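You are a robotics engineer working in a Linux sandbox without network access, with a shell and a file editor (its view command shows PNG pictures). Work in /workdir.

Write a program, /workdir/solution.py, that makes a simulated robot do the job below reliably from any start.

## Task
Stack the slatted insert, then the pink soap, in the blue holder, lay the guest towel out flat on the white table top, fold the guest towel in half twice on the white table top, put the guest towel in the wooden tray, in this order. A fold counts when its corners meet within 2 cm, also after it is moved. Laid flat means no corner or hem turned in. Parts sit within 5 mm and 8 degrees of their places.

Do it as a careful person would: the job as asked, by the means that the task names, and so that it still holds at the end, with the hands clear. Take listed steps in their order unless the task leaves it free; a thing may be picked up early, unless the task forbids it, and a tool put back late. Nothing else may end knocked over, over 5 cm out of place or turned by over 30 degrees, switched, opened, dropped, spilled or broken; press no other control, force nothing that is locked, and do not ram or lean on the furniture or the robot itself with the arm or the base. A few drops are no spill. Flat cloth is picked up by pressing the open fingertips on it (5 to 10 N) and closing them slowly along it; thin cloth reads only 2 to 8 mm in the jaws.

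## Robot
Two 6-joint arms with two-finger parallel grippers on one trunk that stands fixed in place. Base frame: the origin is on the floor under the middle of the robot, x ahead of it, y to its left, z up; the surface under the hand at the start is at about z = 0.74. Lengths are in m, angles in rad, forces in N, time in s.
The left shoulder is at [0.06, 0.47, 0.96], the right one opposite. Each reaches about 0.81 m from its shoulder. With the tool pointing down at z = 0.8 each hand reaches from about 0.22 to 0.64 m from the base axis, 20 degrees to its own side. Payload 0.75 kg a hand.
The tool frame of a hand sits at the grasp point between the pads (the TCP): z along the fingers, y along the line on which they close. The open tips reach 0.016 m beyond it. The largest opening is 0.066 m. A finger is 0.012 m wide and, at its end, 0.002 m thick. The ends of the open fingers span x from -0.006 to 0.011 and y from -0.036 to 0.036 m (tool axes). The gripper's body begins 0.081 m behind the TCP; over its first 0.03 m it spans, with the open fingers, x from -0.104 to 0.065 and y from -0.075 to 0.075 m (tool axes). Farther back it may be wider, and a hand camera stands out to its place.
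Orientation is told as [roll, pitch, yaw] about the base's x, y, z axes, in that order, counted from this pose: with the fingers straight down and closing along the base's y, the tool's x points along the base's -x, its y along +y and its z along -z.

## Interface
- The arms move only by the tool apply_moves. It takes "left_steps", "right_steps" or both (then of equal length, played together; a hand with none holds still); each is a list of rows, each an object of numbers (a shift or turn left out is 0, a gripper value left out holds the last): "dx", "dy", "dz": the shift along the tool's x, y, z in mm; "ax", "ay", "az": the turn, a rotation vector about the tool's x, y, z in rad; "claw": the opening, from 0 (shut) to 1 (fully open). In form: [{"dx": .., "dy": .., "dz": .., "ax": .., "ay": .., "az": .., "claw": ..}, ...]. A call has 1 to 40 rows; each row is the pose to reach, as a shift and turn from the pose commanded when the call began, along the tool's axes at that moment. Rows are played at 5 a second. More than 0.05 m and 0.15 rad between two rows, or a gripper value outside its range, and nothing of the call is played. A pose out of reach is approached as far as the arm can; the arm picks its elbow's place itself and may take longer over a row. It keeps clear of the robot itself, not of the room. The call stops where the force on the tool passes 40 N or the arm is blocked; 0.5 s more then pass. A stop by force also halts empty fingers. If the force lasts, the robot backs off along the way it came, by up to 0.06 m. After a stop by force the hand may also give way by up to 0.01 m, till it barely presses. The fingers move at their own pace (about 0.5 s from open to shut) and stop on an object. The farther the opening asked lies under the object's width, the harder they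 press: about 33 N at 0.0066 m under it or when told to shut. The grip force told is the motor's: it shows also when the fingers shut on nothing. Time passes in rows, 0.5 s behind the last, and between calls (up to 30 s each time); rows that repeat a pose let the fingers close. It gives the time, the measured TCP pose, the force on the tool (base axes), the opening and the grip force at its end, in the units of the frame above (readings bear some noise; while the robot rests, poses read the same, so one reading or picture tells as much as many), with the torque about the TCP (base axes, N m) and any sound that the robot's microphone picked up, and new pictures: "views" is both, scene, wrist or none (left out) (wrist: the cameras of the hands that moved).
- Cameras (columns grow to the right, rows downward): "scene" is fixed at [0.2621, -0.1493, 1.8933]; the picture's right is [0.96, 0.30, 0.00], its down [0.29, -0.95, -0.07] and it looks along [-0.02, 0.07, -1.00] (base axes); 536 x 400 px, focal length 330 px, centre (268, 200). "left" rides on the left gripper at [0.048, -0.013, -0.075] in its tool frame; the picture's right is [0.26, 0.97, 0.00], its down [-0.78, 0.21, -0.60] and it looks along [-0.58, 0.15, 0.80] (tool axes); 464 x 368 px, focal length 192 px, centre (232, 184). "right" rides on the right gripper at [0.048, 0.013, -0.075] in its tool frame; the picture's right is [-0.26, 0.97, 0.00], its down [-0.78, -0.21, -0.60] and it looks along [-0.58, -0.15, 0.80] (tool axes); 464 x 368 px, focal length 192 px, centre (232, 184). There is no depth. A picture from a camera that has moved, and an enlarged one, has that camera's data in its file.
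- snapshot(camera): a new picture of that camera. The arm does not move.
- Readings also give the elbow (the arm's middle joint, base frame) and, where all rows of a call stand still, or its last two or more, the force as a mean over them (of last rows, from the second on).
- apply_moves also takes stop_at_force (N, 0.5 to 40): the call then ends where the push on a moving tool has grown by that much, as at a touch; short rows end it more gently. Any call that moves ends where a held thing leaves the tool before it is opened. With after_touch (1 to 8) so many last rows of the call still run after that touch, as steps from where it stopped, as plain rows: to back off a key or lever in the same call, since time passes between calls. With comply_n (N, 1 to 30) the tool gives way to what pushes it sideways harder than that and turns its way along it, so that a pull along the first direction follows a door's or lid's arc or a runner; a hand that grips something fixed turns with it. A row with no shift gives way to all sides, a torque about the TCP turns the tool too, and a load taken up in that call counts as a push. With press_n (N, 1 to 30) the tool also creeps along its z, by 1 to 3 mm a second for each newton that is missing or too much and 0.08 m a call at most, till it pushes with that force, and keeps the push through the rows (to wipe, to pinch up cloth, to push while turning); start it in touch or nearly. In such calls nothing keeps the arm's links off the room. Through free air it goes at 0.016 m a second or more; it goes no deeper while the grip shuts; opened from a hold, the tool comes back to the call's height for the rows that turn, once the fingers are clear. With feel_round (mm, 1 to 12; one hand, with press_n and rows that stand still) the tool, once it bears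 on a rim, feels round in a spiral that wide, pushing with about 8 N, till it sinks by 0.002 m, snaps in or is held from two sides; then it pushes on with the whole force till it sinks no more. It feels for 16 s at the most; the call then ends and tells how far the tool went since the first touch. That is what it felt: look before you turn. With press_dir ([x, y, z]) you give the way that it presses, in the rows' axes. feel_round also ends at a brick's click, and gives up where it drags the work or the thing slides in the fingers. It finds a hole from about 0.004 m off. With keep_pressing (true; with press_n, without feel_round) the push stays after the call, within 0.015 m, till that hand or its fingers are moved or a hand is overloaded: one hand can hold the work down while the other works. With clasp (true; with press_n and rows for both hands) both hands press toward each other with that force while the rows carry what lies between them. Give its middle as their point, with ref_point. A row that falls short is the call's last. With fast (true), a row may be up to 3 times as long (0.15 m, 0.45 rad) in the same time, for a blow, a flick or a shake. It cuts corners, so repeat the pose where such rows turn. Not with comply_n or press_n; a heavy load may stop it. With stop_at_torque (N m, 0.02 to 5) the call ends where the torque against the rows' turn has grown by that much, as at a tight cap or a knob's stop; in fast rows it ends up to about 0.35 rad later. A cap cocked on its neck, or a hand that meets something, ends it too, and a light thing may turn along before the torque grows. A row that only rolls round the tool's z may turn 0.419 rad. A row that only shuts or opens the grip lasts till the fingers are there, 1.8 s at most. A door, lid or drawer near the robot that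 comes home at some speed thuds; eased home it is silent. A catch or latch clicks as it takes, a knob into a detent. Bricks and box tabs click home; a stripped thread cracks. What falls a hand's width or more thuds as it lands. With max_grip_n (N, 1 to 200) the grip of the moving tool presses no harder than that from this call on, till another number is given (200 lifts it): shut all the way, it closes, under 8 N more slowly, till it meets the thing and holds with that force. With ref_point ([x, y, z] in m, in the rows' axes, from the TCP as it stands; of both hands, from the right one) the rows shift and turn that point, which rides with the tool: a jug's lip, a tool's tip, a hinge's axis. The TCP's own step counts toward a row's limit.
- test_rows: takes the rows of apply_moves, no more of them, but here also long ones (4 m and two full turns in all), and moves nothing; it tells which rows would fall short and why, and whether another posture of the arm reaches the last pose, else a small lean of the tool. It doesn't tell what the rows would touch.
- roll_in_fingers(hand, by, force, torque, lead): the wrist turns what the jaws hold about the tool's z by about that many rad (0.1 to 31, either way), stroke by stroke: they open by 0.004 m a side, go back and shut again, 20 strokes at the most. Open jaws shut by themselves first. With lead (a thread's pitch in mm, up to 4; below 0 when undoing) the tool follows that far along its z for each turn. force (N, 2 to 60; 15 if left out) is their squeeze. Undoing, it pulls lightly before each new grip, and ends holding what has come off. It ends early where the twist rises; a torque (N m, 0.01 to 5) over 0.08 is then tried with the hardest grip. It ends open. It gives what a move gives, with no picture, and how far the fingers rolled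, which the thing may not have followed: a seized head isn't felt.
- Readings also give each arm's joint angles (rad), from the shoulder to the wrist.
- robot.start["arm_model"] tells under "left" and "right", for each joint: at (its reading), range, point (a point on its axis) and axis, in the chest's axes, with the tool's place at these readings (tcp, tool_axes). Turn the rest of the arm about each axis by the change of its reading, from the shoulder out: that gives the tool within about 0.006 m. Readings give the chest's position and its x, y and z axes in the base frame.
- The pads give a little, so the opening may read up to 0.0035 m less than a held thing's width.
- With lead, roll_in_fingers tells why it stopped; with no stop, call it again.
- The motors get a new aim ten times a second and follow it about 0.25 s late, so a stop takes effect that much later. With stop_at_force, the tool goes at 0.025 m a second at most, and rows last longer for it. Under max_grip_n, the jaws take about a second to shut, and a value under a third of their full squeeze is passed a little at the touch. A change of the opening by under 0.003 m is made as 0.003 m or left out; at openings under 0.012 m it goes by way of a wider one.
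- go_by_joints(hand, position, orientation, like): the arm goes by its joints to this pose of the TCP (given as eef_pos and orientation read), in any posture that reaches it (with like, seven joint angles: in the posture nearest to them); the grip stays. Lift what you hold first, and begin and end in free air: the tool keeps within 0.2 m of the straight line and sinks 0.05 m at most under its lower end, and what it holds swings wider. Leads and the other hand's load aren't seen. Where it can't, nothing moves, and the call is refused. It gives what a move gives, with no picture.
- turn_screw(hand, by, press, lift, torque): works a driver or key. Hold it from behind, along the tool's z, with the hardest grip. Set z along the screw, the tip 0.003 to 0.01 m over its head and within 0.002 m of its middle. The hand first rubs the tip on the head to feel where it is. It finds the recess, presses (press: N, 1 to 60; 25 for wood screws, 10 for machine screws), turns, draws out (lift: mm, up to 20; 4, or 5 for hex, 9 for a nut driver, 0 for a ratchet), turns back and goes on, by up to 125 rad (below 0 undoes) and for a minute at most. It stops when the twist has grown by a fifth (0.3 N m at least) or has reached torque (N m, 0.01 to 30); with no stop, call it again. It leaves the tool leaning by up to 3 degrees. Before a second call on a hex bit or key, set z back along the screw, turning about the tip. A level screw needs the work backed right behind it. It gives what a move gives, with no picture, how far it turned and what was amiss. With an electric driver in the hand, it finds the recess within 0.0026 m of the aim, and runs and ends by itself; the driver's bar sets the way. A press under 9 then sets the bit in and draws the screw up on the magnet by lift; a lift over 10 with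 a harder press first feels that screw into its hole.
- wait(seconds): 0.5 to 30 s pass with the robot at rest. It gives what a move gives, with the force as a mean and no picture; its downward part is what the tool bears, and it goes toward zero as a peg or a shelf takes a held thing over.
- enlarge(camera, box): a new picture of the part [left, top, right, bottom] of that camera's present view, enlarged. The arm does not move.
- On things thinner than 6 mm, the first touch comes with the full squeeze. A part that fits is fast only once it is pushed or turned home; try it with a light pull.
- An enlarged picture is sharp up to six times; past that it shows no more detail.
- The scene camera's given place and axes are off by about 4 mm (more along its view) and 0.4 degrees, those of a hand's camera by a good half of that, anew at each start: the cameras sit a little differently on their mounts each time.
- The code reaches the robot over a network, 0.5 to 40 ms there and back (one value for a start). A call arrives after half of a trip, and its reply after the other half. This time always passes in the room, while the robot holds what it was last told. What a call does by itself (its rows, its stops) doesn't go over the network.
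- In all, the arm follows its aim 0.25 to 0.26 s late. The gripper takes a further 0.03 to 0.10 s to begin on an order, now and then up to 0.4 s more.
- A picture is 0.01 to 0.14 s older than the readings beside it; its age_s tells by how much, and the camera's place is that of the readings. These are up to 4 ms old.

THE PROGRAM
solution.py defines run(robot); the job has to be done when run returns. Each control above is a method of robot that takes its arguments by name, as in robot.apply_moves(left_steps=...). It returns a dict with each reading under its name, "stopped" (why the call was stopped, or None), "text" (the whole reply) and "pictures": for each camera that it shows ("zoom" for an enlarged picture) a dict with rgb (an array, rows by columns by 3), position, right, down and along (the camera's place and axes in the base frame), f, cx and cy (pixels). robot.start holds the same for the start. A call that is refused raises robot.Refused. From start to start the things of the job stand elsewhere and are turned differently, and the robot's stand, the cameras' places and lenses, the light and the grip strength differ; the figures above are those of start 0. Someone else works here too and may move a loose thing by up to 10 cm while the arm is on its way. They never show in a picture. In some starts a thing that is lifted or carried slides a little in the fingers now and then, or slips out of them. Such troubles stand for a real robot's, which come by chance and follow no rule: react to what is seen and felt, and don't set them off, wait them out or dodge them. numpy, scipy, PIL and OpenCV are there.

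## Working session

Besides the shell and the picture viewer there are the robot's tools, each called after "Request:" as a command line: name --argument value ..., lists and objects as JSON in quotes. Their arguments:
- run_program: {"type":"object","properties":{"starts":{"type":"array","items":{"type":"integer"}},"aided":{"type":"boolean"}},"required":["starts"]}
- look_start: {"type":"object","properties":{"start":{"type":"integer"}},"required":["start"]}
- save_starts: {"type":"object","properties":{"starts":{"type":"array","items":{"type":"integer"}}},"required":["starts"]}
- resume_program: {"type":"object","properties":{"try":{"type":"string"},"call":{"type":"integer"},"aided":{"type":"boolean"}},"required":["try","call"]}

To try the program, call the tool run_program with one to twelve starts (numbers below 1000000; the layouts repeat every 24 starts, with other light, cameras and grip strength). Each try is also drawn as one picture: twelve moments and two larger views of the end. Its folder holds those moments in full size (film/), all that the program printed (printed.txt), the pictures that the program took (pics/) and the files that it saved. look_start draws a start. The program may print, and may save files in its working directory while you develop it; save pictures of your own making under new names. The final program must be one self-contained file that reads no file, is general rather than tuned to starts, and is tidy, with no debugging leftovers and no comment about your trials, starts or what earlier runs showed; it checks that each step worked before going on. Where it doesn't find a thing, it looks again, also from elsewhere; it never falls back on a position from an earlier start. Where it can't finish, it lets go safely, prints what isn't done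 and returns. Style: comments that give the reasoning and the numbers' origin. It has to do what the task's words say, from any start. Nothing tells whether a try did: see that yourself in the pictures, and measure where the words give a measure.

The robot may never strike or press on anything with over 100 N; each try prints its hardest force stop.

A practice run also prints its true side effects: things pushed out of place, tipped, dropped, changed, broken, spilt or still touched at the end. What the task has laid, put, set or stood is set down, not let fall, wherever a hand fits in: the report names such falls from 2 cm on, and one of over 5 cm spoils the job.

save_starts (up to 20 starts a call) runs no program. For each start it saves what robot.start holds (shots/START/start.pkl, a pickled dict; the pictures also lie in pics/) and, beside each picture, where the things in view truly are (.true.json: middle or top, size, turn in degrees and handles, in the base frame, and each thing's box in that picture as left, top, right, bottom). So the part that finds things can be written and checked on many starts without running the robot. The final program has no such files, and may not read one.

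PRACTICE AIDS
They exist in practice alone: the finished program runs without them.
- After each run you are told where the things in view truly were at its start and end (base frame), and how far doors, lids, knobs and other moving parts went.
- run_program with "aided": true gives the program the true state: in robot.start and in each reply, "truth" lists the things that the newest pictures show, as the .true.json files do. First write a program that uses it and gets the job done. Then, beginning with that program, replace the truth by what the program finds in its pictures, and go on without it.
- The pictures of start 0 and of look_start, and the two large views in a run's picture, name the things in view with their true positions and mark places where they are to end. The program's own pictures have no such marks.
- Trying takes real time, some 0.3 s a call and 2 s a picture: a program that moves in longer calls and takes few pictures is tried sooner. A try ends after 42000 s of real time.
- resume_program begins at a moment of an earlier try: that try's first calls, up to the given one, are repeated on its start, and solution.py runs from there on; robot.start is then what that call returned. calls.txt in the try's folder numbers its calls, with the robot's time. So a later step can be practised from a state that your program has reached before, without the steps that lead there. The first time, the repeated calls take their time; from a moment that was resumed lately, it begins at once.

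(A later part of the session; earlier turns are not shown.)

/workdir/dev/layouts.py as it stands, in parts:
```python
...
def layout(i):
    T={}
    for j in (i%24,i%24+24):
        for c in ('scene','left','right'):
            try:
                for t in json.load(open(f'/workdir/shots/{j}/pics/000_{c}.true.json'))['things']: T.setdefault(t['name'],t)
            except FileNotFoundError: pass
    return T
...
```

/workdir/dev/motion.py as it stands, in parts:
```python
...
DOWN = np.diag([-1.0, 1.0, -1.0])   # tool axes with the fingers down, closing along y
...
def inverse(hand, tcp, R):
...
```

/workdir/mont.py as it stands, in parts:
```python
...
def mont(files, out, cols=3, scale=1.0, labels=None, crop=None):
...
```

```bash
cd /workdir && cat dev/motion.py dev/dbg.py
```

```text
import numpy as np
from scipy.spatial.transform import Rotation as Rot

# ---------------------------------------------------------------- arm geometry
HANDS = ('left', 'right')
SIDE = {'left': 1.0, 'right': -1.0}
SHOULDER = {h: np.array([0.06, 0.47 * SIDE[h], 0.96]) for h in HANDS}
UPPER_ARM, FOREARM, WRIST_TO_TCP = 0.3059, 0.300, 0.1997   # from the arm model's joint points
ELBOW_BEND = 0.1963      # the upper arm's line is offset from its joint's zero by this angle
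TIP = 0.016              # the fingertips reach this far beyond the TCP
MAX_GAP = 0.066
DOWN = np.diag([-1.0, 1.0, -1.0])   # tool axes with the fingers down, closing along y
TABLE_Z = 0.74
FRICTION = np.array([5.0, 11.0, 11.0, 2.0, 6.0, 8.0]) * 1e-3
STIFFNESS = np.array([43.0, 265.0, 227.0, 10.4, 37.0, 10.4])


def unit(v):
    v = np.asarray(v, float)
    return v / max(np.linalg.norm(v), 1e-9)


def heading(v):
    return float(np.arctan2(v[1], v[0]))


def along(angle):
    return np.array([np.cos(angle), np.sin(angle)])


def wrap(angle, period=2 * np.pi):
    return (angle + period / 2) % period - period / 2


def dist(a, b):
    return float(np.linalg.norm(np.asarray(a)[:2] - np.asarray(b)[:2]))


def cross(a, b):
    return a[..., 0] * b[..., 1] - a[..., 1] * b[..., 0]


def pose(xy, z, yaw, lean=(0.0, 0.0)):
    return np.array([xy[0], xy[1], z, yaw, lean[0], lean[1]], float)


def shifted(p, dx=0.0, dy=0.0, dz=0.0):
    return p + [dx, dy, dz, 0, 0, 0]


def at_height(p, z):
    return shifted(p, dz=z - p[2])


def frame(p):
    R = Rot.from_rotvec([p[5], -p[4], 0]).as_matrix() @ Rot.from_euler('z', p[3]).as_matrix() @ DOWN
    return p[:3] - TIP * R[:, 2], R


def midway(a, b):
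    return (a[0] + b[0]) / 2, a[1] @ Rot.from_rotvec(Rot.from_matrix(a[1].T @ b[1]).as_rotvec() / 2).as_matrix()


def azimuth(hand, xy):
    return heading(np.asarray(xy)[:2] - SHOULDER[hand][:2])


def pose_of(hand, tcp, R):
    z = R[:, 2]
    lean = unit(z[:2]) * np.arccos(np.clip(-z[2], -1, 1))
    level = Rot.from_rotvec([-lean[1], lean[0], 0]).as_matrix() @ R @ DOWN
    tip = tcp + TIP * z
    az = azimuth(hand, tip)
    return pose(tip, tip[2], az + wrap(heading(level[:, 0]) - az), lean)


def inverse(hand, tcp, R):
    w = tcp - WRIST_TO_TCP * R[:, 2] - SHOULDER[hand]
    r = np.hypot(w[0], w[1])
    c = (w @ w - UPPER_ARM ** 2 - FOREARM ** 2) / (2 * UPPER_ARM * FOREARM)
    elbow = np.arccos(np.clip(c, -1, 1))
    upper = np.arctan2(r, w[2]) - np.arctan2(FOREARM * np.sin(elbow), UPPER_ARM + FOREARM * np.cos(elbow))
    M = Rot.from_euler('ZY', [heading(w), upper + elbow]).as_matrix().T @ R
    return np.array([heading(w), upper - ELBOW_BEND, elbow + ELBOW_BEND, np.arctan2(M[1, 2], M[0, 2]),
                     np.arccos(np.clip(M[2, 2], -1, 1)), np.arctan2(M[2, 1], -M[2, 0])])


def forward(hand, q):
    upper = Rot.from_euler('ZY', [q[0], q[1] + ELBOW_BEND]).as_matrix()
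    fore = Rot.from_euler('ZY', [q[0], q[1] + q[2]]).as_matrix()
    R = fore @ Rot.from_euler('ZYZ', q[3:]).as_matrix()
    return SHOULDER[hand] + UPPER_ARM * upper[:, 2] + FOREARM * fore[:, 2] + WRIST_TO_TCP * R[:, 2], R


def sag(q):
    fore = np.sin(q[1] + q[2])
    return np.array([0, -0.012 * np.sin(q[1] + ELBOW_BEND) - 0.010 * fore, -0.011 * fore, 0, 0, 0])


def yielding(hand, q, force):
    lever = np.array([forward(hand, q + d)[0][2] - forward(hand, q - d)[0][2] for d in np.eye(6) * 1e-4]) / 2e-4
    return -force * lever / STIFFNESS


def stretch(hand, p):
    tcp, R = frame(p)
    return np.linalg.norm(tcp - WRIST_TO_TCP * R[:, 2] - SHOULDER[hand])


def within_reach(hand, p, limit=0.586):
    """The pose, leaning away from the shoulder by as much more as the arm needs to get there."""
    out = np.r_[0, 0, 0, 0, along(azimuth(hand, p))]
    low, high = 0.0, 0.0 if stretch(hand, p) <= limit else 1.3
    while high - low > 1e-3:
        middle = (low + high) / 2
        low, high = (low, middle) if stretch(hand, p + out * middle) <= limit else (middle, high)
    return p + out * high


class Arms:
    def __init__(self, robot):
        self.robot = robot
        self.reply = robot.start if 'left_eef_pos' in robot.start else robot.wait(seconds=0.5)
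        self.command, self.aim, self.drag = {}, {}, {}
        self.log = []
        for h in HANDS:
            self.anchor(h)

    def frame(self, hand):
        R = Rot.from_euler('xyz', self.reply[hand + '_orientation']).as_matrix() @ DOWN
        return np.array(self.reply[hand + '_eef_pos'], float), R

    def where(self, hand):
        return pose_of(hand, *self.frame(hand))

    def gap(self, hand):
        return self.reply[hand + '_finger_gap']

    def anchor(self, hand):
        q = inverse(hand, *self.frame(hand))
        self.command[hand] = forward(hand, q + sag(q))
        self.aim[hand] = self.where(hand)
        self.drag[hand] = np.zeros(6)

    def sync(self, hand):
        tcp, R = self.command[hand]
        try:
            self.reply = self.robot.go_by_joints(hand=hand, position=tcp.tolist(),
                                                 orientation=Rot.from_matrix(R @ DOWN).as_euler('xyz').tolist())
        except self.robot.Refused as e:
            print('refused', e)

    def rows(self, hand, frames, claws=None):
        tcp0, R0 = self.command[hand]
        rows = []
        for k, (tcp, R) in enumerate(frames):
            values = [*(R0.T @ (tcp - tcp0) * 1000), *Rot.from_matrix(R0.T @ R).as_rotvec()]
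            row = dict(zip(('dx', 'dy', 'dz', 'ax', 'ay', 'az'), map(float, values)))
            if claws is not None:
                row['claw'] = float(np.clip(claws[k] / MAX_GAP, 0, 1))
            rows.append(row)
        return rows

    def play(self, frames, claws=None, **options):
        if any(np.linalg.norm(f[0][0] - self.command[h][0]) > 0.045 or
               Rot.from_matrix(f[0][1].T @ self.command[h][1]).magnitude() > 0.14 for h, f in frames.items()):
            frames = {h: [midway(self.command[h], f[0])] + f for h, f in frames.items()}
            return self.play(frames, claws and {h: [c[0], *c] for h, c in claws.items()}, **options)
        count = len(next(iter(frames.values())))
        for i in range(0, count, 40):
            steps = {h + '_steps': self.rows(h, f[i:i + 40], claws[h][i:i + 40] if claws and h in claws else None)
                     for h, f in frames.items()}
            self.reply = self.robot.apply_moves(**steps, **(options if i + 40 >= count else {}))
            for h, f in frames.items():
                self.command[h] = f[i:i + 40][-1]
            self.log.append((dict(self.command), dict(self.aim), {k: v for k, v in self.reply.items() if k != 'pictures'}))
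            short = [h for h in frames if any(k.startswith(h + ' hand out of reach') for k in self.reply)]
            if self.reply['stopped'] or short:
                print('   !!', self.reply['stopped'], [v for k, v in self.reply.items() if 'out of reach' in k])
                for h in frames if self.reply['stopped'] else short:
                    self.anchor(h)
                return False
        return True

    def move(self, paths, step=0.04, gap=None, force=0.0, **options):
        paths = {h: [self.aim[h]] + list(np.atleast_2d(p)) for h, p in paths.items()}
        poses = {h: [] for h in paths}
        for k in range(1, len(next(iter(paths.values())))):
            n = 1
            for p in paths.values():
                turn = abs(p[k][3] - p[k - 1][3]) + np.linalg.norm(p[k][4:] - p[k - 1][4:])
                n = max(n, int(np.ceil(np.linalg.norm(p[k][:3] - p[k - 1][:3]) / min(step, 0.03) - 1e-6)), int(np.ceil(turn / 0.11)))
            for h, p in paths.items():
                poses[h] += [within_reach(h, between, 0.589) for between in np.linspace(p[k - 1], p[k], n + 1)[1:]]
        frames = {}
        for h, line in poses.items():
            last = inverse(h, *frame(self.aim[h]))
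            frames[h] = []
            for p in line:
                q = inverse(h, *frame(p))
                want = np.clip(self.drag[h] + (q - last) * 4, -FRICTION, FRICTION)
                self.drag[h] = want
                frames[h].append(forward(h, q + sag(q) + self.drag[h] + (yielding(h, q, force) if force else 0)))
                last = q
            self.aim[h] = line[-1]
        claws = None if gap is None else {h: [gap] * len(frames[h]) for h in frames}
        return self.play(frames, claws, **options)

    def settle(self, hands, tolerance=0.0015, tries=3):
        for _ in range(tries):
            frames = {}
            for h in hands:
                if np.linalg.norm(self.where(h)[:3] - self.aim[h][:3]) <= tolerance:
                    continue
                want, now = inverse(h, *frame(self.aim[h])), inverse(h, *self.frame(h))
                command, error = inverse(h, *self.command[h]), want - now
                edge = want + sag(want) + np.sign(error) * FRICTION * 0.8
                goal = np.where((edge - command - error) * error > 0, edge, command + error)
                frames[h] = [forward(h, np.where(abs(error) > 0.0015, goal, command))]
            if not frames or not self.play(frames):
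                break

    def jaws(self, hands, gap, rows=1, **options):
        claws = {h: [*np.linspace(self.gap(h), max(gap, 0.015), rows + 1)[1:-1], gap] for h in hands}
        return self.play({h: [self.command[h]] * rows for h in hands}, claws, **options)

    def press(self, hands, force, rows=1):
        frames = {}
        for h in hands:
            q = inverse(h, *frame(self.aim[h]))
            frames[h] = [forward(h, q + sag(q) + self.drag[h] + yielding(h, q, force))] * rows
        return self.play(frames)

    def bear(self, hands, force):
        for _ in range(25):
            before = {h: self.where(h)[2] for h in hands}
            for h in hands:
                self.aim[h] = at_height(self.aim[h], before[h] - 0.001)
            self.press(hands, 2.0)
            if all(before[h] - self.where(h)[2] < 0.0005 for h in hands):
                break
        for h in hands:
            self.aim[h], self.drag[h] = at_height(self.aim[h], self.where(h)[2]), np.zeros(6)
        self.press(hands, force)
import numpy as np, pickle
from vision import *
np.set_printoptions(precision=3,suppress=True,linewidth=170)
def proj(p, X):
    d=np.array(X)-np.array(p['position'])
    z=d@np.array(p['along'])
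    return np.stack([p['cx']+p['f']*(d@np.array(p['right']))/z, p['cy']+p['f']*(d@np.array(p['down']))/z],-1)
class D:
    def __init__(s,a):
        s.a=a; s.r=a.robot; s.scene=s.r.start['pictures'].get('scene') or s.r.snapshot(camera='scene')['pictures']['scene']
    def look(s,c=(.38,.08,.75),half=.3,tag=''):
        u=proj(s.scene,c); w=s.scene['f']*half/1.15
        box=[max(0,u[0]-w),max(0,u[1]-w),min(536,u[0]+w),min(400,u[1]+w)]
        z=s.r.enlarge(camera='scene',box=[int(b) for b in box]); s.zoom=z["pictures"]["zoom"]; s.truth={t['name']:t for t in z.get('truth',[])}
        t=s.truth.get('guest towel')
        if t:
            C=np.array(t['own_corners'])
            print(tag,'towel',{k:v for k,v in t.items() if k not in('name','corners','centre')},[float(np.linalg.norm(C[i]-C[j]).round(3)) for i,j in [(0,1),(1,2),(2,3),(3,0),(0,2),(1,3)]])
            return C
    def st(s,h,tag=''):
        a=s.a; r=a.reply
        print(tag,h,'t',r['time_s'],'at',a.where(h),'err',np.round((a.where(h)-a.aim[h])*1000).astype(int),'F',r[h+'_contact_force'],'gap',r[h+'_finger_gap'],r[h+'_gripper_force'])
    def save(s): pickle.dump(s.a.log,open('log.pkl','wb'))
def park(a,hs):
    a.move({h:[at_height(a.aim[h],max(a.aim[h][2],.86)),pose([.3,.45*SIDE[h]],1.0,0)] for h in hs})
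def level(h,xy,yaw):
    for dy in sorted(np.arange(-1.5,1.51,.1),key=abs):
        for t in np.arange(0,.76,.02):
            az=azimuth(h,xy); y=az+wrap(yaw+dy-az,np.pi)
            p=pose(xy,TABLE_Z,y,along(y)*t)
            if stretch(h,p)<.588: return p
def pinch(d,P,op=.04,depth=.014,rows=8,views=None):
    a=d.a; V={'views':views} if views else {}
    a.move({h:[at_height(p,.85),at_height(p,.765)] for h,p in P.items()},gap=op); 
    for h in P: d.st(h,'hover')
    a.settle(list(P))
    for h in P: d.st(h,'settled')
    a.move({h:at_height(p,TABLE_Z-depth) for h,p in P.items()},step=.008,**V)
    for h in P: d.st(h,'down')
    a.jaws(list(P),0.,rows); a.jaws(list(P),0.,1,**V)
    for h in P: d.st(h,'shut')
def pinch(d,P,op=.04,force=5,rows=4,views=None):
    a=d.a; V={'views':views} if views else {}
    a.move({h:[at_height(p,max(.82,min(.9,a.aim[h][2]))),at_height(p,.77)] for h,p in P.items()},gap=op); 
    a.move({h:at_height(p,.754+.011*np.linalg.norm(p[4:])) for h,p in P.items()},step=.005)
    a.settle(list(P),.002,2); a.touch(list(P)); a.press(list(P),force)
    for h in P: d.st(h,'down')
    a.jaws(list(P),0.,rows,**V)
    for h in P: d.st(h,'shut')
def seq(*L): return {h:[l[h] for l in L] for h in L[0]}
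def outward(h,xy,yaw):
    az=azimuth(h,xy); yaw=az+np.clip(wrap(yaw-az),-2.8,2.8)
    for dy in np.arange(0,3,.1):
        y=yaw+np.sign(az-yaw)*dy
        for t in np.arange(0,.7,.02):
            p=pose(xy,TABLE_Z,y,along(y)*t)
            if stretch(h,p)<.588: return p

def lofted(h,xy,z,yaw,limit=.58):
    out=along(azimuth(h,xy)); lo,hi=0.,1.5
    if stretch(h,pose(xy,z,yaw))<=limit: return pose(xy,z,yaw)
    for _ in range(14):
        m=(lo+hi)/2
        if stretch(h,pose(xy,z,yaw,out*m))<=limit: hi=m
        else: lo=m
    return pose(xy,z,yaw,out*hi)
def carry(a,W,step=.03,**k):
    """W: hand -> list of (x,y,z,yaw)"""
    W={h:[a.aim[h][:4]]+[np.array(w,float) for w in ws] for h,ws in W.items()}
    P={h:[] for h in W}
    for i in range(1,len(next(iter(W.values())))):
        n=max(1,*[int(np.ceil(max(np.linalg.norm(w[i][:3]-w[i-1][:3])/step,abs(w[i][3]-w[i-1][3])/.1))) for w in W.values()])
        for h,w in W.items(): P[h]+=[lofted(h,q[:2],q[2],q[3]) for q in np.linspace(w[i-1],w[i],n+1)[1:]]
    for h in P:
        extra=a.aim[h][4:]-lofted(h,a.aim[h][:2],a.aim[h][2],a.aim[h][3])[4:]
        n=min(len(P[h]),8)
        for i in range(n): P[h][i][4:]+=extra*(1-(i+1)/n)
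    return a.move(P,step=step,**k)
def both(a,W,half=.185,yc=.135,yaw=.785,**k):
    return carry(a,{h:[(x,yc+half*SIDE[h],z,-yaw*SIDE[h]) for x,z in W] for h in HANDS},**k)
def bear(a,hs,f=4,n=8):
    for _ in range(4):
        z={h:a.where(h)[2] for h in hs}
        a.play({h:[a.command[h]]*n for h in hs},press_n=f); n=3
        if all(z[h]-a.where(h)[2]<.0007 for h in hs): break
    for h in hs:
        tcp,R=a.command[h]; drop=(a.frame(h)[0]-frame(a.aim[h])[0])@R[:,2]
        a.aim[h]=a.aim[h]+np.r_[R[:,2]*drop,0,0,0]; a.command[h]=(tcp+R[:,2]*(drop+.004),R)
def pinch2(d,P,op=.04,f=4,grip=15,views=None):
    a=d.a; V={'views':views} if views else {}
    a.move({h:[at_height(p,max(.82,min(.9,a.aim[h][2]))),at_height(p,.77)] for h,p in P.items()},gap=op); 
    a.move({h:at_height(p,p[2]+.014+.011*np.linalg.norm(p[4:])) for h,p in P.items()},step=.005)
    a.settle(list(P),.002,2); bear(a,list(P),f)
    for h in P: d.st(h,'down')
    if views:
        for h in P: a.robot.snapshot(camera=h)
    a.jaws(list(P),0.,1,max_grip_n=grip,**V)
    for h in P: d.st(h,'shut')

def pinch(d,P,op=.04,f=7,grip=15,rows=1,views=None,quiet=False,high=.82):
    a=d.a; V={'views':views} if views else {}
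    a.move({h:[at_height(p,max(high,min(.9,a.aim[h][2]))),shifted(p,dz=.03)] for h,p in P.items()},gap=op); 
    a.move({h:shifted(p,dz=.006+.011*np.linalg.norm(p[4:])) for h,p in P.items()},step=.005)
    a.bear(list(P),f)
    o={h:'e%s z%.1f F%.0f'%(np.round((a.where(h)-a.aim[h])[:2]*1000).astype(int),(a.where(h)[2]-.74)*1000,a.reply[h+'_contact_force'][2]) for h in P}
    if views:
        for h in P: a.robot.snapshot(camera=h)
    a.jaws(list(P),0.,rows,max_grip_n=grip,**V)
    for h in P:
        o[h]+=' gap%.1f %.0fN'%(a.gap(h)*1000,a.reply[h+'_gripper_force'])
        if not quiet: print('pinch',h,o[h])
    return o
import io,contextlib
def quiet(d,c=(.40,.13,.75),half=.24):
    with contextlib.redirect_stdout(io.StringIO()): return d.look(c=c,half=half)
def take(d,K,B,dep=.017):
    a=d.a; todo=list(K)
    for _ in range(3):
        C=quiet(d)
        pinch(d,{h:outward(h,C[K[h],:2]+along(B[h])*dep,B[h]) for h in todo},op=.06,f=6,high=.78)
        a.move({h:shifted(a.aim[h],dz=.02) for h in todo},step=.01)
        todo=[h for h in K if a.gap(h)<.0015]
        if not todo: return
    raise SystemExit
def variant(V):
    import os
    f='/workdir/dev/counter'; n=int(open(f).read()) if os.path.exists(f) else 0
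    open(f,'w').write(str(n+1)); print('variant',n,V[n%len(V)]); return V[n%len(V)]
def mm(v): return (np.asarray(v)*1000).round().astype(int).tolist()
def shovel(tip,z,d,t,g,yaw):
    """pose with the lower fingertip at tip,z; pointing along unit d"""
    r=g/2+.002
    return pose(np.asarray(tip)+d*r*np.cos(t),z+r*np.sin(t),yaw,d*t)
```

```bash
cd /workdir && for f in dev/exp069.py dev/exp089.py dev/t1.py dev/t2.py dev/layouts.py dev/lastn.sh dev/last.sh dev/show.sh mont.py solution.py; do echo "=== $f"; cat $f; done
```

```text
=== dev/exp069.py
import sys; sys.path.insert(0,'/workdir/dev')
from dbg import *
def run(robot):
    a=Arms(robot); d=D(a); L,R='left','right'
    for h in HANDS: a.sync(h)
    op,dep,tilt,zr,short=variant([(.058,.012,.8,.80,.035),(.058,.012,.6,.79,.035)])
    def rep(t):
        C=quiet(d,c=(.4,.2,.75))
        if t: print(t,mm(C-C[1]),mm(C[1]),a.gap(L),d.truth['guest towel']['top_z'])
        return C
    rep('start'); Q=by_place(quadrangle(View(d.zoom).outlines('towel',.747)[0]))
    e1,e0=(Q[1]+Q[2])/2,(Q[0]+Q[3])/2; u=unit(e1-e0); n=np.array([-u[1],u[0]]); Ln=dist(e0,e1); yaw=heading(u)
    at=lambda s,z,t,k=0:pose(e0+u*s+n*(.006+k),z,yaw,u*t)
    pinch(d,{L:at(dep,.746,.8)},op=op,f=7,grip=15)
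    a.move({L:[at(-.03,.78,.7),at(-.14,.86,.5)]})
    C=rep('dragged'); low=C[np.argsort(C[:,2])[:2],:2].mean(0); s1=(low-e0)@u; k=(low-Q[2])@n; print('s1',s1,k)
    a.move({L:[at(s1-.30,.88,.3,k),at(s1-.20,.89,-.2,k),at(s1-.12,.86,-tilt*.8,k),at(s1-short,zr,-tilt,k)]},views='wrist')
    d.st(L); print(a.reply['left_joint angles'])
    rep('held')
    a.jaws([L],.066,1,views='wrist'); a.move({L:at(s1+.0,zr+.05,-tilt*.7,k)},step=.01); 
    a.move({L:[at(s1-.05,.95,0),pose([.2,.47],1.05,0)]})
    rep('end')
=== dev/exp089.py
import sys; sys.path.insert(0,'/workdir/dev')
from dbg import *
def run(robot):
    a=Arms(robot); d=D(a); L,R='left','right'
    for h in HANDS: a.sync(h)
    t,ins=.85,.02; zc,off=variant([(.815,.03),(.80,.06)])
    def rep(t,w,c=(.48,-.1,.75)):
        C=quiet(d,c=c,half=.3); E=(C-C[1])[[0,3,2]]
        print(t,*[','.join(map(str,e)) for e in mm(np.c_[E[:,:2]@w,cross(w,E[:,:2]),E[:,2]])],'|',*mm(C[1]),a.gap(R))
        return bounding_box(View(d.zoom).outlines('towel',.755)[0])
    c,ln,wd,ang=rep('',along(.18)); u=along(ang+np.pi/2); ap=c-u*wd/2+along(ang)*off; hu=heading(u); yaw=hu-np.pi/2
    S=lambda s,z:shovel(ap+u*s,z,u,t,.066,yaw)
    W=lambda:robot.enlarge(camera=R,box=[110,30,330,230])
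    a.move({R:[pose(ap-u*.02,.9,yaw,u*.4),S(-.02,.84),S(-.02,.76)]},gap=.066); a.move({R:S(-.02,.745)},step=.005); a.bear([R],.5)
    a.move({R:shifted(a.aim[R],*(u*(ins+.02)))},step=.006)
    a.jaws([R],0.,1,max_grip_n=15); 
    p=a.aim[R]; T=np.array([.564,-.248]); v=along(np.radians(-17)); T=T+v*off; hn=heading(v)+np.pi/2; n=along(hn)
    P=lambda xy,z,h:pose(xy,z,h-np.pi/2,along(h)*t)
    a.move({R:[P(p[:2],zc,hu),P(T+n*.16-v*off*2,zc,hu)]},step=.015); rep('before',along(.18))
    a.move({R:P(T+n*.04,zc,hn)},step=.015); rep('rim',v)
    a.move({R:[P(T-n*.015,zc-.01,hn),P(T-n*.045,.778,hn)]},step=.01)
    a.jaws([R],.035,1); a.move({R:[P(T-n*.075,.80,hn),P(T-n*.10,.88,hn),pose([.3,-.5],1,0)]},step=.015); rep('end',v)
=== dev/t1.py
import pickle,time
exec(open('parts/1_head.py').read()); exec(open('parts/3_vision.py').read())
np.set_printoptions(precision=1,suppress=True,linewidth=170)
tiles=[]
for s in (13,19,43):
    for n,t,w,p in pickle.load(open(f'../runs/091_start{s}/parts.pkl','rb')):
        th=n.split()[-1]; v=View(p); c=v.contours(th)[0]; t0=time.time()
        spot=bounding_box(v.ground(c,.75))[0]
        P,sc=v.fit(th,c,.74,[spot,spot+[0,0,1.57]],w is not None)
        if P is None: continue
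        if s!=13: print(s,th,'scene' if w is None else 'wrist',(P[:3]-[*t['centre'][:2],.74])*1000,np.degrees([wrap(P[3]-np.radians(t['yaw']),np.pi),*P[4:]]),sc,round(time.time()-t0,2))
        im=np.ascontiguousarray(p['rgb'][...,::-1]).copy(); im[v.hidden]//=2; cv2.polylines(im,[c.astype(np.int32)],True,(0,255,0),1)
        pts=Rot.from_rotvec([P[5],-P[4],0]).apply(shell(th,np.r_[0,0,P[3]],0))+P[:3]
        cv2.polylines(im,[(hull(v.pixel(pts))*16).astype(np.int32)],True,(0,0,255),1,cv2.LINE_AA,4)
        if s==(13 if w is not None else 19) and p['f']>200: tiles.append(im[:300,80:400] if w is not None else im[50:350,108:428])
cv2.imwrite('../m1.png',np.vstack([np.hstack(tiles[:3]),np.hstack(tiles[3:6])]))
=== dev/t2.py
import pickle
from motion import *
exec(open('parts/1_head.py').read()); exec(open('parts/3_vision.py').read())
np.set_printoptions(precision=1,suppress=True,linewidth=170)
for s in range(3):
    D=[]
    for n,t,F,q,p in pickle.load(open(f'cal{s}.pkl','rb')):
        th=n.split()[-1]; v=View(p); c=v.contours(th)
        if not c: continue
        spot=np.r_[t['centre'][:2],np.radians(t['yaw'])]
        P,sc=v.fit(th,c[0],.74,[spot],True)
        if sc<.7: continue
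        E=Rot.from_rotvec([P[5],-P[4],P[3]-spot[2]]).as_matrix()
        true=(E.T@(F[0]-P[:3])+np.r_[spot[:2],.74],E.T@F[1]); D.append((F,inverse('left',*F),true))
    def res(x,m):
        x=x*m; r=[]
        for F,q,T in D:
            a=forward('left',q+x[:6]); t=a[0]+a[1]@x[6:9]+x[12:15]; R=Rot.from_rotvec(x[15:18]).as_matrix()@a[1]@Rot.from_rotvec(x[9:12]).as_matrix()
            r.append(np.r_[(t-T[0])*1000,np.degrees(Rot.from_matrix(R@T[1].T).as_rotvec())])
        return np.array(r)
    for name,m in dict(none=[0]*18,joint=[1]*6+[0]*12,tool=[0]*6+[1]*6+[0]*6,world=[0]*12+[1]*6,jt=[1]*12+[0]*6,jw=[1]*6+[0]*6+[1]*3+[0]*3,all=[1]*18).items():
        m=np.array(m); x=least_squares(lambda x:np.r_[res(x,m).ravel(),x*10],np.zeros(18)).x
        print(s,len(D),name,res(x,m).std(0) if name!='none' else np.sqrt((res(x,m)**2).mean(0)),(x*1000).round().astype(int)[m>0] if name in('joint','tool','jt') else '')
=== dev/layouts.py
import json,numpy as np
def layout(i):
    T={}
    for j in (i%24,i%24+24):
        for c in ('scene','left','right'):
            try:
                for t in json.load(open(f'/workdir/shots/{j}/pics/000_{c}.true.json'))['things']: T.setdefault(t['name'],t)
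            except FileNotFoundError: pass
    return T
def rect(c,size,yaw):
    u=np.array([np.cos(yaw),np.sin(yaw)]); v=np.array([-u[1],u[0]])
    return np.array([np.array(c[:2])+a*size[0]/2*u+b*size[1]/2*v for a,b in((1,1),(-1,1),(-1,-1),(1,-1))])
def sep(A,B):
    best=-9
    for P in (A,B):
        for k in range(2):
            e=P[k+1]-P[k]; n=np.array([-e[1],e[0]])/np.linalg.norm(e); a=A@n; b=B@n
            best=max(best,a.min()-b.max(),b.min()-a.max())
    return best
=== dev/lastn.sh
#!/bin/bash
# lastn.sh RUNS N scale [regex] : one row per run, last N pics
f=""; for d in $(ls -d /workdir/runs/* | tail -$1); do for p in $(ls $d/pics | grep png$ | grep -v '^000_' | grep -E "${4:-.}" | sort -n | tail -$2); do f="$f $d/pics/$p"; done; done
python3 /workdir/mont.py /workdir/m1.png ${5:-$2} ${3:-0.7} $f
=== dev/last.sh
#!/bin/bash
# last.sh N cols scale [regex] : montage of last N pics of the newest run
d=$(ls -d /workdir/runs/* | tail -1); tail -1 $d/calls.txt; cd $d/pics; python3 /workdir/mont.py /workdir/m1.png ${2:-4} ${3:-0.7} $(ls *.png | grep -v '^000_' | grep -E "${4:-.}" | sort -n | tail -$1)
=== dev/show.sh
#!/bin/bash
# show.sh run pattern cols scale
d=$(ls -d /workdir/runs/$1* | head -1); cd $d/pics; python3 /workdir/mont.py /workdir/m1.png ${3:-4} ${4:-0.8} $(ls *.png | grep -v '^000_' | grep -E "$2")
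=== mont.py
import sys, numpy as np
from PIL import Image, ImageDraw
def mont(files, out, cols=3, scale=1.0, labels=None, crop=None):
    ims=[Image.open(f).convert('RGB') if isinstance(f,str) else Image.fromarray(f) for f in files]
    if crop: ims=[i.crop(crop) for i in ims]
    ims=[i.resize((int(i.width*scale),int(i.height*scale)),Image.LANCZOS) for i in ims]
    w=max(i.width for i in ims); h=max(i.height for i in ims)
    rows=(len(ims)+cols-1)//cols
    M=Image.new('RGB',(w*cols,h*rows))
    for k,i in enumerate(ims):
        M.paste(i,((k%cols)*w,(k//cols)*h))
        t=labels[k] if labels else (files[k][-40:] if isinstance(files[k],str) else str(k))
        ImageDraw.Draw(M).text(((k%cols)*w+3,(k//cols)*h+3),str(t),fill=(255,255,0))
    M.save(out)
if __name__=='__main__':
    mont(sys.argv[4:],sys.argv[1],int(sys.argv[2]),float(sys.argv[3]))
=== solution.py
import sys; sys.path.insert(0,'/workdir/dev')
from dbg import *
def run(robot):
    a=Arms(robot); L='left'; out=[]
    a.move({h:pose([.26,.47*SIDE[h]],.95,0) for h in HANDS})
    T={t['name']:t for t in robot.snapshot(camera='scene')['truth']}
    for n in ('soap holder','slatted insert','guest soap'):
      for dy,lr,lt in [(0,0,0),(1.7,0,0),(-1.7,0,0),(0,.7,0),(-1.2,0,.6),(-1.2,.1,-.7)]:
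        c=T[n]['centre']; az=azimuth(L,c); p=pose(c,.80,az+dy,along(az)*lr+along(az+1.57)*lt); p[:2]+=along(az+dy)*.02-p[4:]*.05
        a.move({L:[at_height(a.aim[L],.85),at_height(p,.85),p,p]},gap=.066); a.settle([L])
        z=robot.snapshot(camera=L); T.update({t['name']:t for t in z['truth']}); out.append((n,T[n],a.frame(L),a.reply['left_joint angles'],z['pictures'][L]))
    pickle.dump(out,open('/workdir/dev/cal%d.pkl'%variant(range(9)),'wb'))
```

```bash
cd /workdir && ls runs | tail -20; ls runs/092_start13; ls shots/0 shots/0/pics; cat shots/0/pics/*scene.true.json | head -c 3000; nproc; free -g
```

```text
077_start3
078_start3
079_start3
080_start3
081_start3
082_start3
083_start3
084_start3
085_start3
086_start3
087_start3
088_start3
089_start3
090_start3
091_start13
091_start19
091_start43
092_start13
092_start19
092_start35
calls.txt
film
film.png
pics
printed.txt
solution.py
shots/0:
pics
start.pkl

shots/0/pics:
000_left.json
000_left.png
000_left.true.json
000_right.json
000_right.png
000_right.true.json
000_scene.json
000_scene.png
000_scene.true.json
{"time_s": 0.0, "things": [{"name": "soap holder", "centre": [0.478, 0.13, 0.748], "size": [0.092, 0.066, 0.016], "yaw": -152.0, "tilt": 0, "foot_top_z": [0.74, 0.756], "box": [337, 152, 365, 174]}, {"name": "slatted insert", "centre": [0.543, 0.295, 0.748], "size": [0.074, 0.05, 0.017], "yaw": 73.0, "tilt": 0, "foot_top_z": [0.74, 0.757], "box": [370, 112, 393, 136]}, {"name": "guest soap", "centre": [0.577, 0.018, 0.753], "size": [0.07, 0.045, 0.026], "yaw": -148.0, "tilt": 0, "foot_top_z": [0.74, 0.766], "box": [358, 194, 381, 210]}, {"name": "guest towel", "centre": [0.325, 0.183, 0.761], "corners": [[0.417, 0.272, 0.743], [0.276, 0.279, 0.77], [0.268, 0.066, 0.745], [0.347, 0.074, 0.751]], "top_z":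 0.81, "own_corners": [[0.334, 0.283, 0.743], [0.277, 0.161, 0.743], [0.27, 0.124, 0.796], [0.417, 0.272, 0.743]], "lies_open": 0.27, "box": [288, 102, 346, 168]}, {"name": "white table top", "top": [0.52, -0.12, 0.74], "size": [1.28, 0.7], "yaw": -90.0}, {"name": "towel tray", "top": [0.375, -0.436, 0.746], "size": [0.178, 0.313], "yaw": -82.0}, {"name": "wooden tray", "centre": [0.375, -0.436, 0.751], "size": [0.19, 0.325, 0.022], "yaw": -82.0, "tilt": 0, "foot_top_z": [0.74, 0.762], "box": [223, 277, 326, 349]}]}2
               total        used        free      shared  buff/cache   available
Mem:               3           0           3           0           0           3
Swap:              0           0           0
```

View /workdir/start0/pics/000_scene.png

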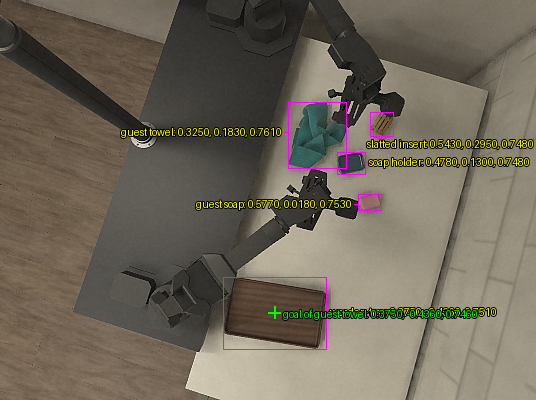

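```bash
cd /workdir/dev && cat > t3.py <<'E'
from layouts import *
for i in range(24):
    T=layout(i); tb=T['white table top']; f=lambda n:'(%.2f %5.2f %4d r%.2f/%.2f)'%(*T[n]['centre'][:2],T[n]['yaw']%180,np.hypot(T[n]['centre'][0]-.06,T[n]['centre'][1]-.47),np.hypot(T[n]['centre'][0]-.06,T[n]['centre'][1]+.47))
    print('%2d'%i,'e%.2f L%.2f'%(tb['top'][0]-.35,tb['top'][1]+.64),'H',f('soap holder'),'I',f('slatted insert'),'S',f('guest soap'),'T %.2f %.2f'%tuple(T['guest towel']['centre'][:2]),'tray %.2f %.2f %d'%(*T['wooden tray']['centre'][:2],T['wooden tray']['yaw']%180-90))
E
python3 t3.py; cat ../runs/092_start13/calls.txt | head -8; python3 -c "
import pickle;d=pickle.load(open('../shots/0/start.pkl','rb'));print(d.keys());print(d['pictures']['scene'].keys())"
```

```text
 0 e0.17 L0.52 H (0.48  0.13   28 r0.54/0.73) I (0.54  0.29   73 r0.51/0.90) S (0.58  0.02   32 r0.69/0.71) T 0.33 0.18 tray 0.38 -0.44 8
 1 e0.22 L0.67 H (0.61  0.38  170 r0.55/1.01) I (0.49  0.05   59 r0.60/0.67) S (0.55  0.27  162 r0.53/0.89) T 0.35 0.31 tray 0.48 -0.33 -26
 2 e0.17 L0.52 H (0.51 -0.07  158 r0.71/0.60) I (0.43  0.38   62 r0.39/0.93) S (0.69  0.19   84 r0.69/0.91) T 0.27 0.20 tray 0.48 -0.44 6
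 3 e0.22 L0.67 H (0.63  0.22  152 r0.62/0.90) I (0.51  0.51  166 r0.45/1.08) S (0.66  0.38  119 r0.61/1.04) T 0.31 0.35 tray 0.56 -0.25 -17
1 3.5 s apply_moves
2 3.6 s snapshot
3 8.0 s apply_moves
4 8.7 s apply_moves
5 9.4 s apply_moves
6 9.5 s snapshot
7 14.2 s apply_moves
8 15.0 s apply_moves
dict_keys(['stopped', 'text', 'time_s', 'left_eef_pos', 'left_orientation', 'left_contact_force', 'left_torque', 'left_finger_gap', 'left_gripper_force', 'left_joint angles', 'left_elbow', 'right_eef_pos', 'right_orientation', 'right_contact_force', 'right_torque', 'right_finger_gap', 'right_gripper_force', 'right_joint angles', 'right_elbow', 'chest position', 'chest axes', 'pictures', 'arm_model'])
dict_keys(['position', 'right', 'down', 'along', 'f', 'cx', 'cy', 'age_s', 'rgb'])Traceback (most recent call last):
  File "/workdir/dev/t3.py", line 4, in <module>
    print('%2d'%i,'e%.2f L%.2f'%(tb['top'][0]-.35,tb['top'][1]+.64),'H',f('soap holder'),'I',f('slatted insert'),'S',f('guest soap'),'T %.2f %.2f'%tuple(T['guest towel']['centre'][:2]),'tray %.2f %.2f %d'%(*T['wooden tray']['centre'][:2],T['wooden tray']['yaw']%180-90))
                                                                                                                                                                                                               ~^^^^^^^^^^^^^^^
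KeyError: 'wooden tray'
```

```bash
cd /workdir/dev && sed -i "s/T=layout(i);/T=layout(i); T.setdefault('wooden tray',dict(centre=[0,0],yaw=90));/" t3.py && python3 t3.py
```

```text
 0 e0.17 L0.52 H (0.48  0.13   28 r0.54/0.73) I (0.54  0.29   73 r0.51/0.90) S (0.58  0.02   32 r0.69/0.71) T 0.33 0.18 tray 0.38 -0.44 8
 1 e0.22 L0.67 H (0.61  0.38  170 r0.55/1.01) I (0.49  0.05   59 r0.60/0.67) S (0.55  0.27  162 r0.53/0.89) T 0.35 0.31 tray 0.48 -0.33 -26
 2 e0.17 L0.52 H (0.51 -0.07  158 r0.71/0.60) I (0.43  0.38   62 r0.39/0.93) S (0.69  0.19   84 r0.69/0.91) T 0.27 0.20 tray 0.48 -0.44 6
 3 e0.22 L0.67 H (0.63  0.22  152 r0.62/0.90) I (0.51  0.51  166 r0.45/1.08) S (0.66  0.38  119 r0.61/1.04) T 0.31 0.35 tray 0.56 -0.25 -17
 4 e0.22 L0.57 H (0.52  0.14  107 r0.56/0.76) I (0.71  0.28  140 r0.68/0.99) S (0.55  0.01   52 r0.68/0.68) T 0.36 0.31 tray 0.00 0.00 0
 5 e0.17 L0.62 H (0.70  0.30   30 r0.66/1.01) I (0.55  0.30   85 r0.52/0.91) S (0.59  0.04   59 r0.69/0.74) T 0.31 0.34 tray 0.50 -0.39 25
 6 e0.17 L0.52 H (0.53  0.17   62 r0.55/0.79) I (0.62  0.34   39 r0.58/0.98) S (0.55 -0.05   54 r0.71/0.64) T 0.30 0.21 tray 0.43 -0.38 1
 7 e0.17 L0.52 H (0.51  0.13   67 r0.57/0.75) I (0.61  0.16  179 r0.63/0.84) S (0.47  0.01  121 r0.62/0.63) T 0.33 0.18 tray 0.00 0.00 0
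 8 e0.22 L0.47 H (0.55  0.16   71 r0.58/0.80) I (0.56  0.31  144 r0.53/0.93) S (0.66 -0.13  147 r0.84/0.69) T 0.33 0.18 tray 0.00 0.00 0
 9 e0.17 L0.72 H (0.68  0.23   64 r0.66/0.94) I (0.60  0.36   54 r0.55/0.99) S (0.39  0.23  150 r0.41/0.77) T 0.35 0.43 tray 0.44 -0.33 -20
10 e0.17 L0.62 H (0.49  0.28   85 r0.47/0.87) I (0.63  0.19  173 r0.64/0.87) S (0.43 -0.01  109 r0.61/0.60) T 0.31 0.35 tray 0.40 -0.25 26
11 e0.17 L0.52 H (0.54  0.25  157 r0.53/0.86) I (0.52  0.12   32 r0.58/0.74) S (0.50 -0.02   42 r0.66/0.63) T 0.28 0.22 tray 0.44 -0.35 20
12 e0.17 L0.52 H (0.53  0.11  122 r0.59/0.74) I (0.57  0.25  166 r0.56/0.88) S (0.52 -0.09   22 r0.73/0.60) T 0.30 0.26 tray 0.43 -0.45 13
13 e0.17 L0.62 H (0.48  0.24    9 r0.48/0.83) I (0.48  0.42    5 r0.43/0.99) S (0.57  0.11   10 r0.62/0.77) T 0.31 0.34 tray 0.47 -0.29 -19
14 e0.17 L0.62 H (0.57  0.23   33 r0.56/0.87) I (0.52  0.41   50 r0.46/1.00) S (0.56  0.01  143 r0.68/0.69) T 0.29 0.27 tray 0.51 -0.26 -26
15 e0.22 L0.67 H (0.58  0.30   10 r0.55/0.93) I (0.50  0.54   72 r0.45/1.10) S (0.57  0.06  141 r0.65/0.73) T 0.36 0.31 tray 0.50 -0.20 12
16 e0.22 L0.57 H (0.64  0.11   70 r0.68/0.82) I (0.57  0.26  139 r0.56/0.89) S (0.44 -0.02  140 r0.62/0.59) T 0.33 0.28 tray 0.56 -0.36 -20
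17 e0.22 L0.67 H (0.51  0.11  142 r0.57/0.73) I (0.55  0.29   24 r0.52/0.91) S (0.68  0.14   91 r0.70/0.87) T 0.35 0.37 tray 0.47 -0.24 -1
18 e0.27 L0.62 H (0.68  0.42  151 r0.62/1.08) I (0.55  0.46   52 r0.49/1.05) S (0.57  0.29  178 r0.54/0.92) T 0.37 0.27 tray 0.54 -0.34 -9
19 e0.17 L0.62 H (0.49  0.21  179 r0.50/0.81) I (0.59  0.35   55 r0.54/0.97) S (0.43  0.05  177 r0.56/0.64) T 0.31 0.27 tray 0.38 -0.28 11
20 e0.22 L0.57 H (0.61  0.22   14 r0.61/0.88) I (0.61  0.37   78 r0.56/1.00) S (0.53 -0.05   83 r0.70/0.63) T 0.40 0.26 tray 0.00 0.00 0
21 e0.22 L0.67 H (0.70  0.21   16 r0.69/0.94) I (0.62  0.37   46 r0.57/1.01) S (0.58  0.19  150 r0.59/0.84) T 0.37 0.39 tray 0.53 -0.31 -3
22 e0.17 L0.62 H (0.53 -0.02   58 r0.67/0.65) I (0.63  0.11  118 r0.68/0.82) S (0.46  0.24   13 r0.46/0.82) T 0.28 0.27 tray 0.48 -0.36 -23
23 e0.12 L0.47 H (0.47  0.17   46 r0.50/0.76) I (0.38  0.29  146 r0.36/0.83) S (0.60 -0.08  143 r0.77/0.66) T 0.25 0.12 tray 0.41 -0.45 -2
```

```bash
cd /workdir && python3 - <<'E'
from mont import mont
mont([f'shots/{i}/pics/000_scene.png' for i in (1,2,4,7,8,9,12,15,18,20,23,31)],'m1.png',4,.62,labels=(1,2,4,7,8,9,12,15,18,20,23,31))
E
cd dev; python3 - <<'E'
import pickle
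from motion import *
for i in (0,5,18):
    d=pickle.load(open(f'../shots/{i}/start.pkl','rb'))
    R=Rot.from_euler('xyz',d['left_orientation']).as_matrix()@DOWN
    print(inverse('left',np.array(d['left_eef_pos']),R).round(3),d['left_joint angles'],d['chest position'])
E
```

```text
[-7.230e-01  1.910e-01  1.464e+00 -1.000e-03  1.506e+00 -7.200e-01] [0.723, 0.192, 0.0, 1.461, 0.002, 1.51, 0.719] [-0.0001, -0.0001, 0.96]
[-5.180e-01  9.200e-02  1.624e+00  1.000e-03  1.444e+00 -5.140e-01] [0.518, 0.093, 0.0, 1.623, -0.002, 1.445, 0.515] [-0.0001, -0.0001, 0.9602]
[-3.220e-01 -2.530e-01  2.039e+00 -1.000e-03  1.374e+00 -3.200e-01] [0.321, -0.253, 0.0, 2.037, 0.002, 1.375, 0.319] [0.0002, -0.0, 0.9602]
```

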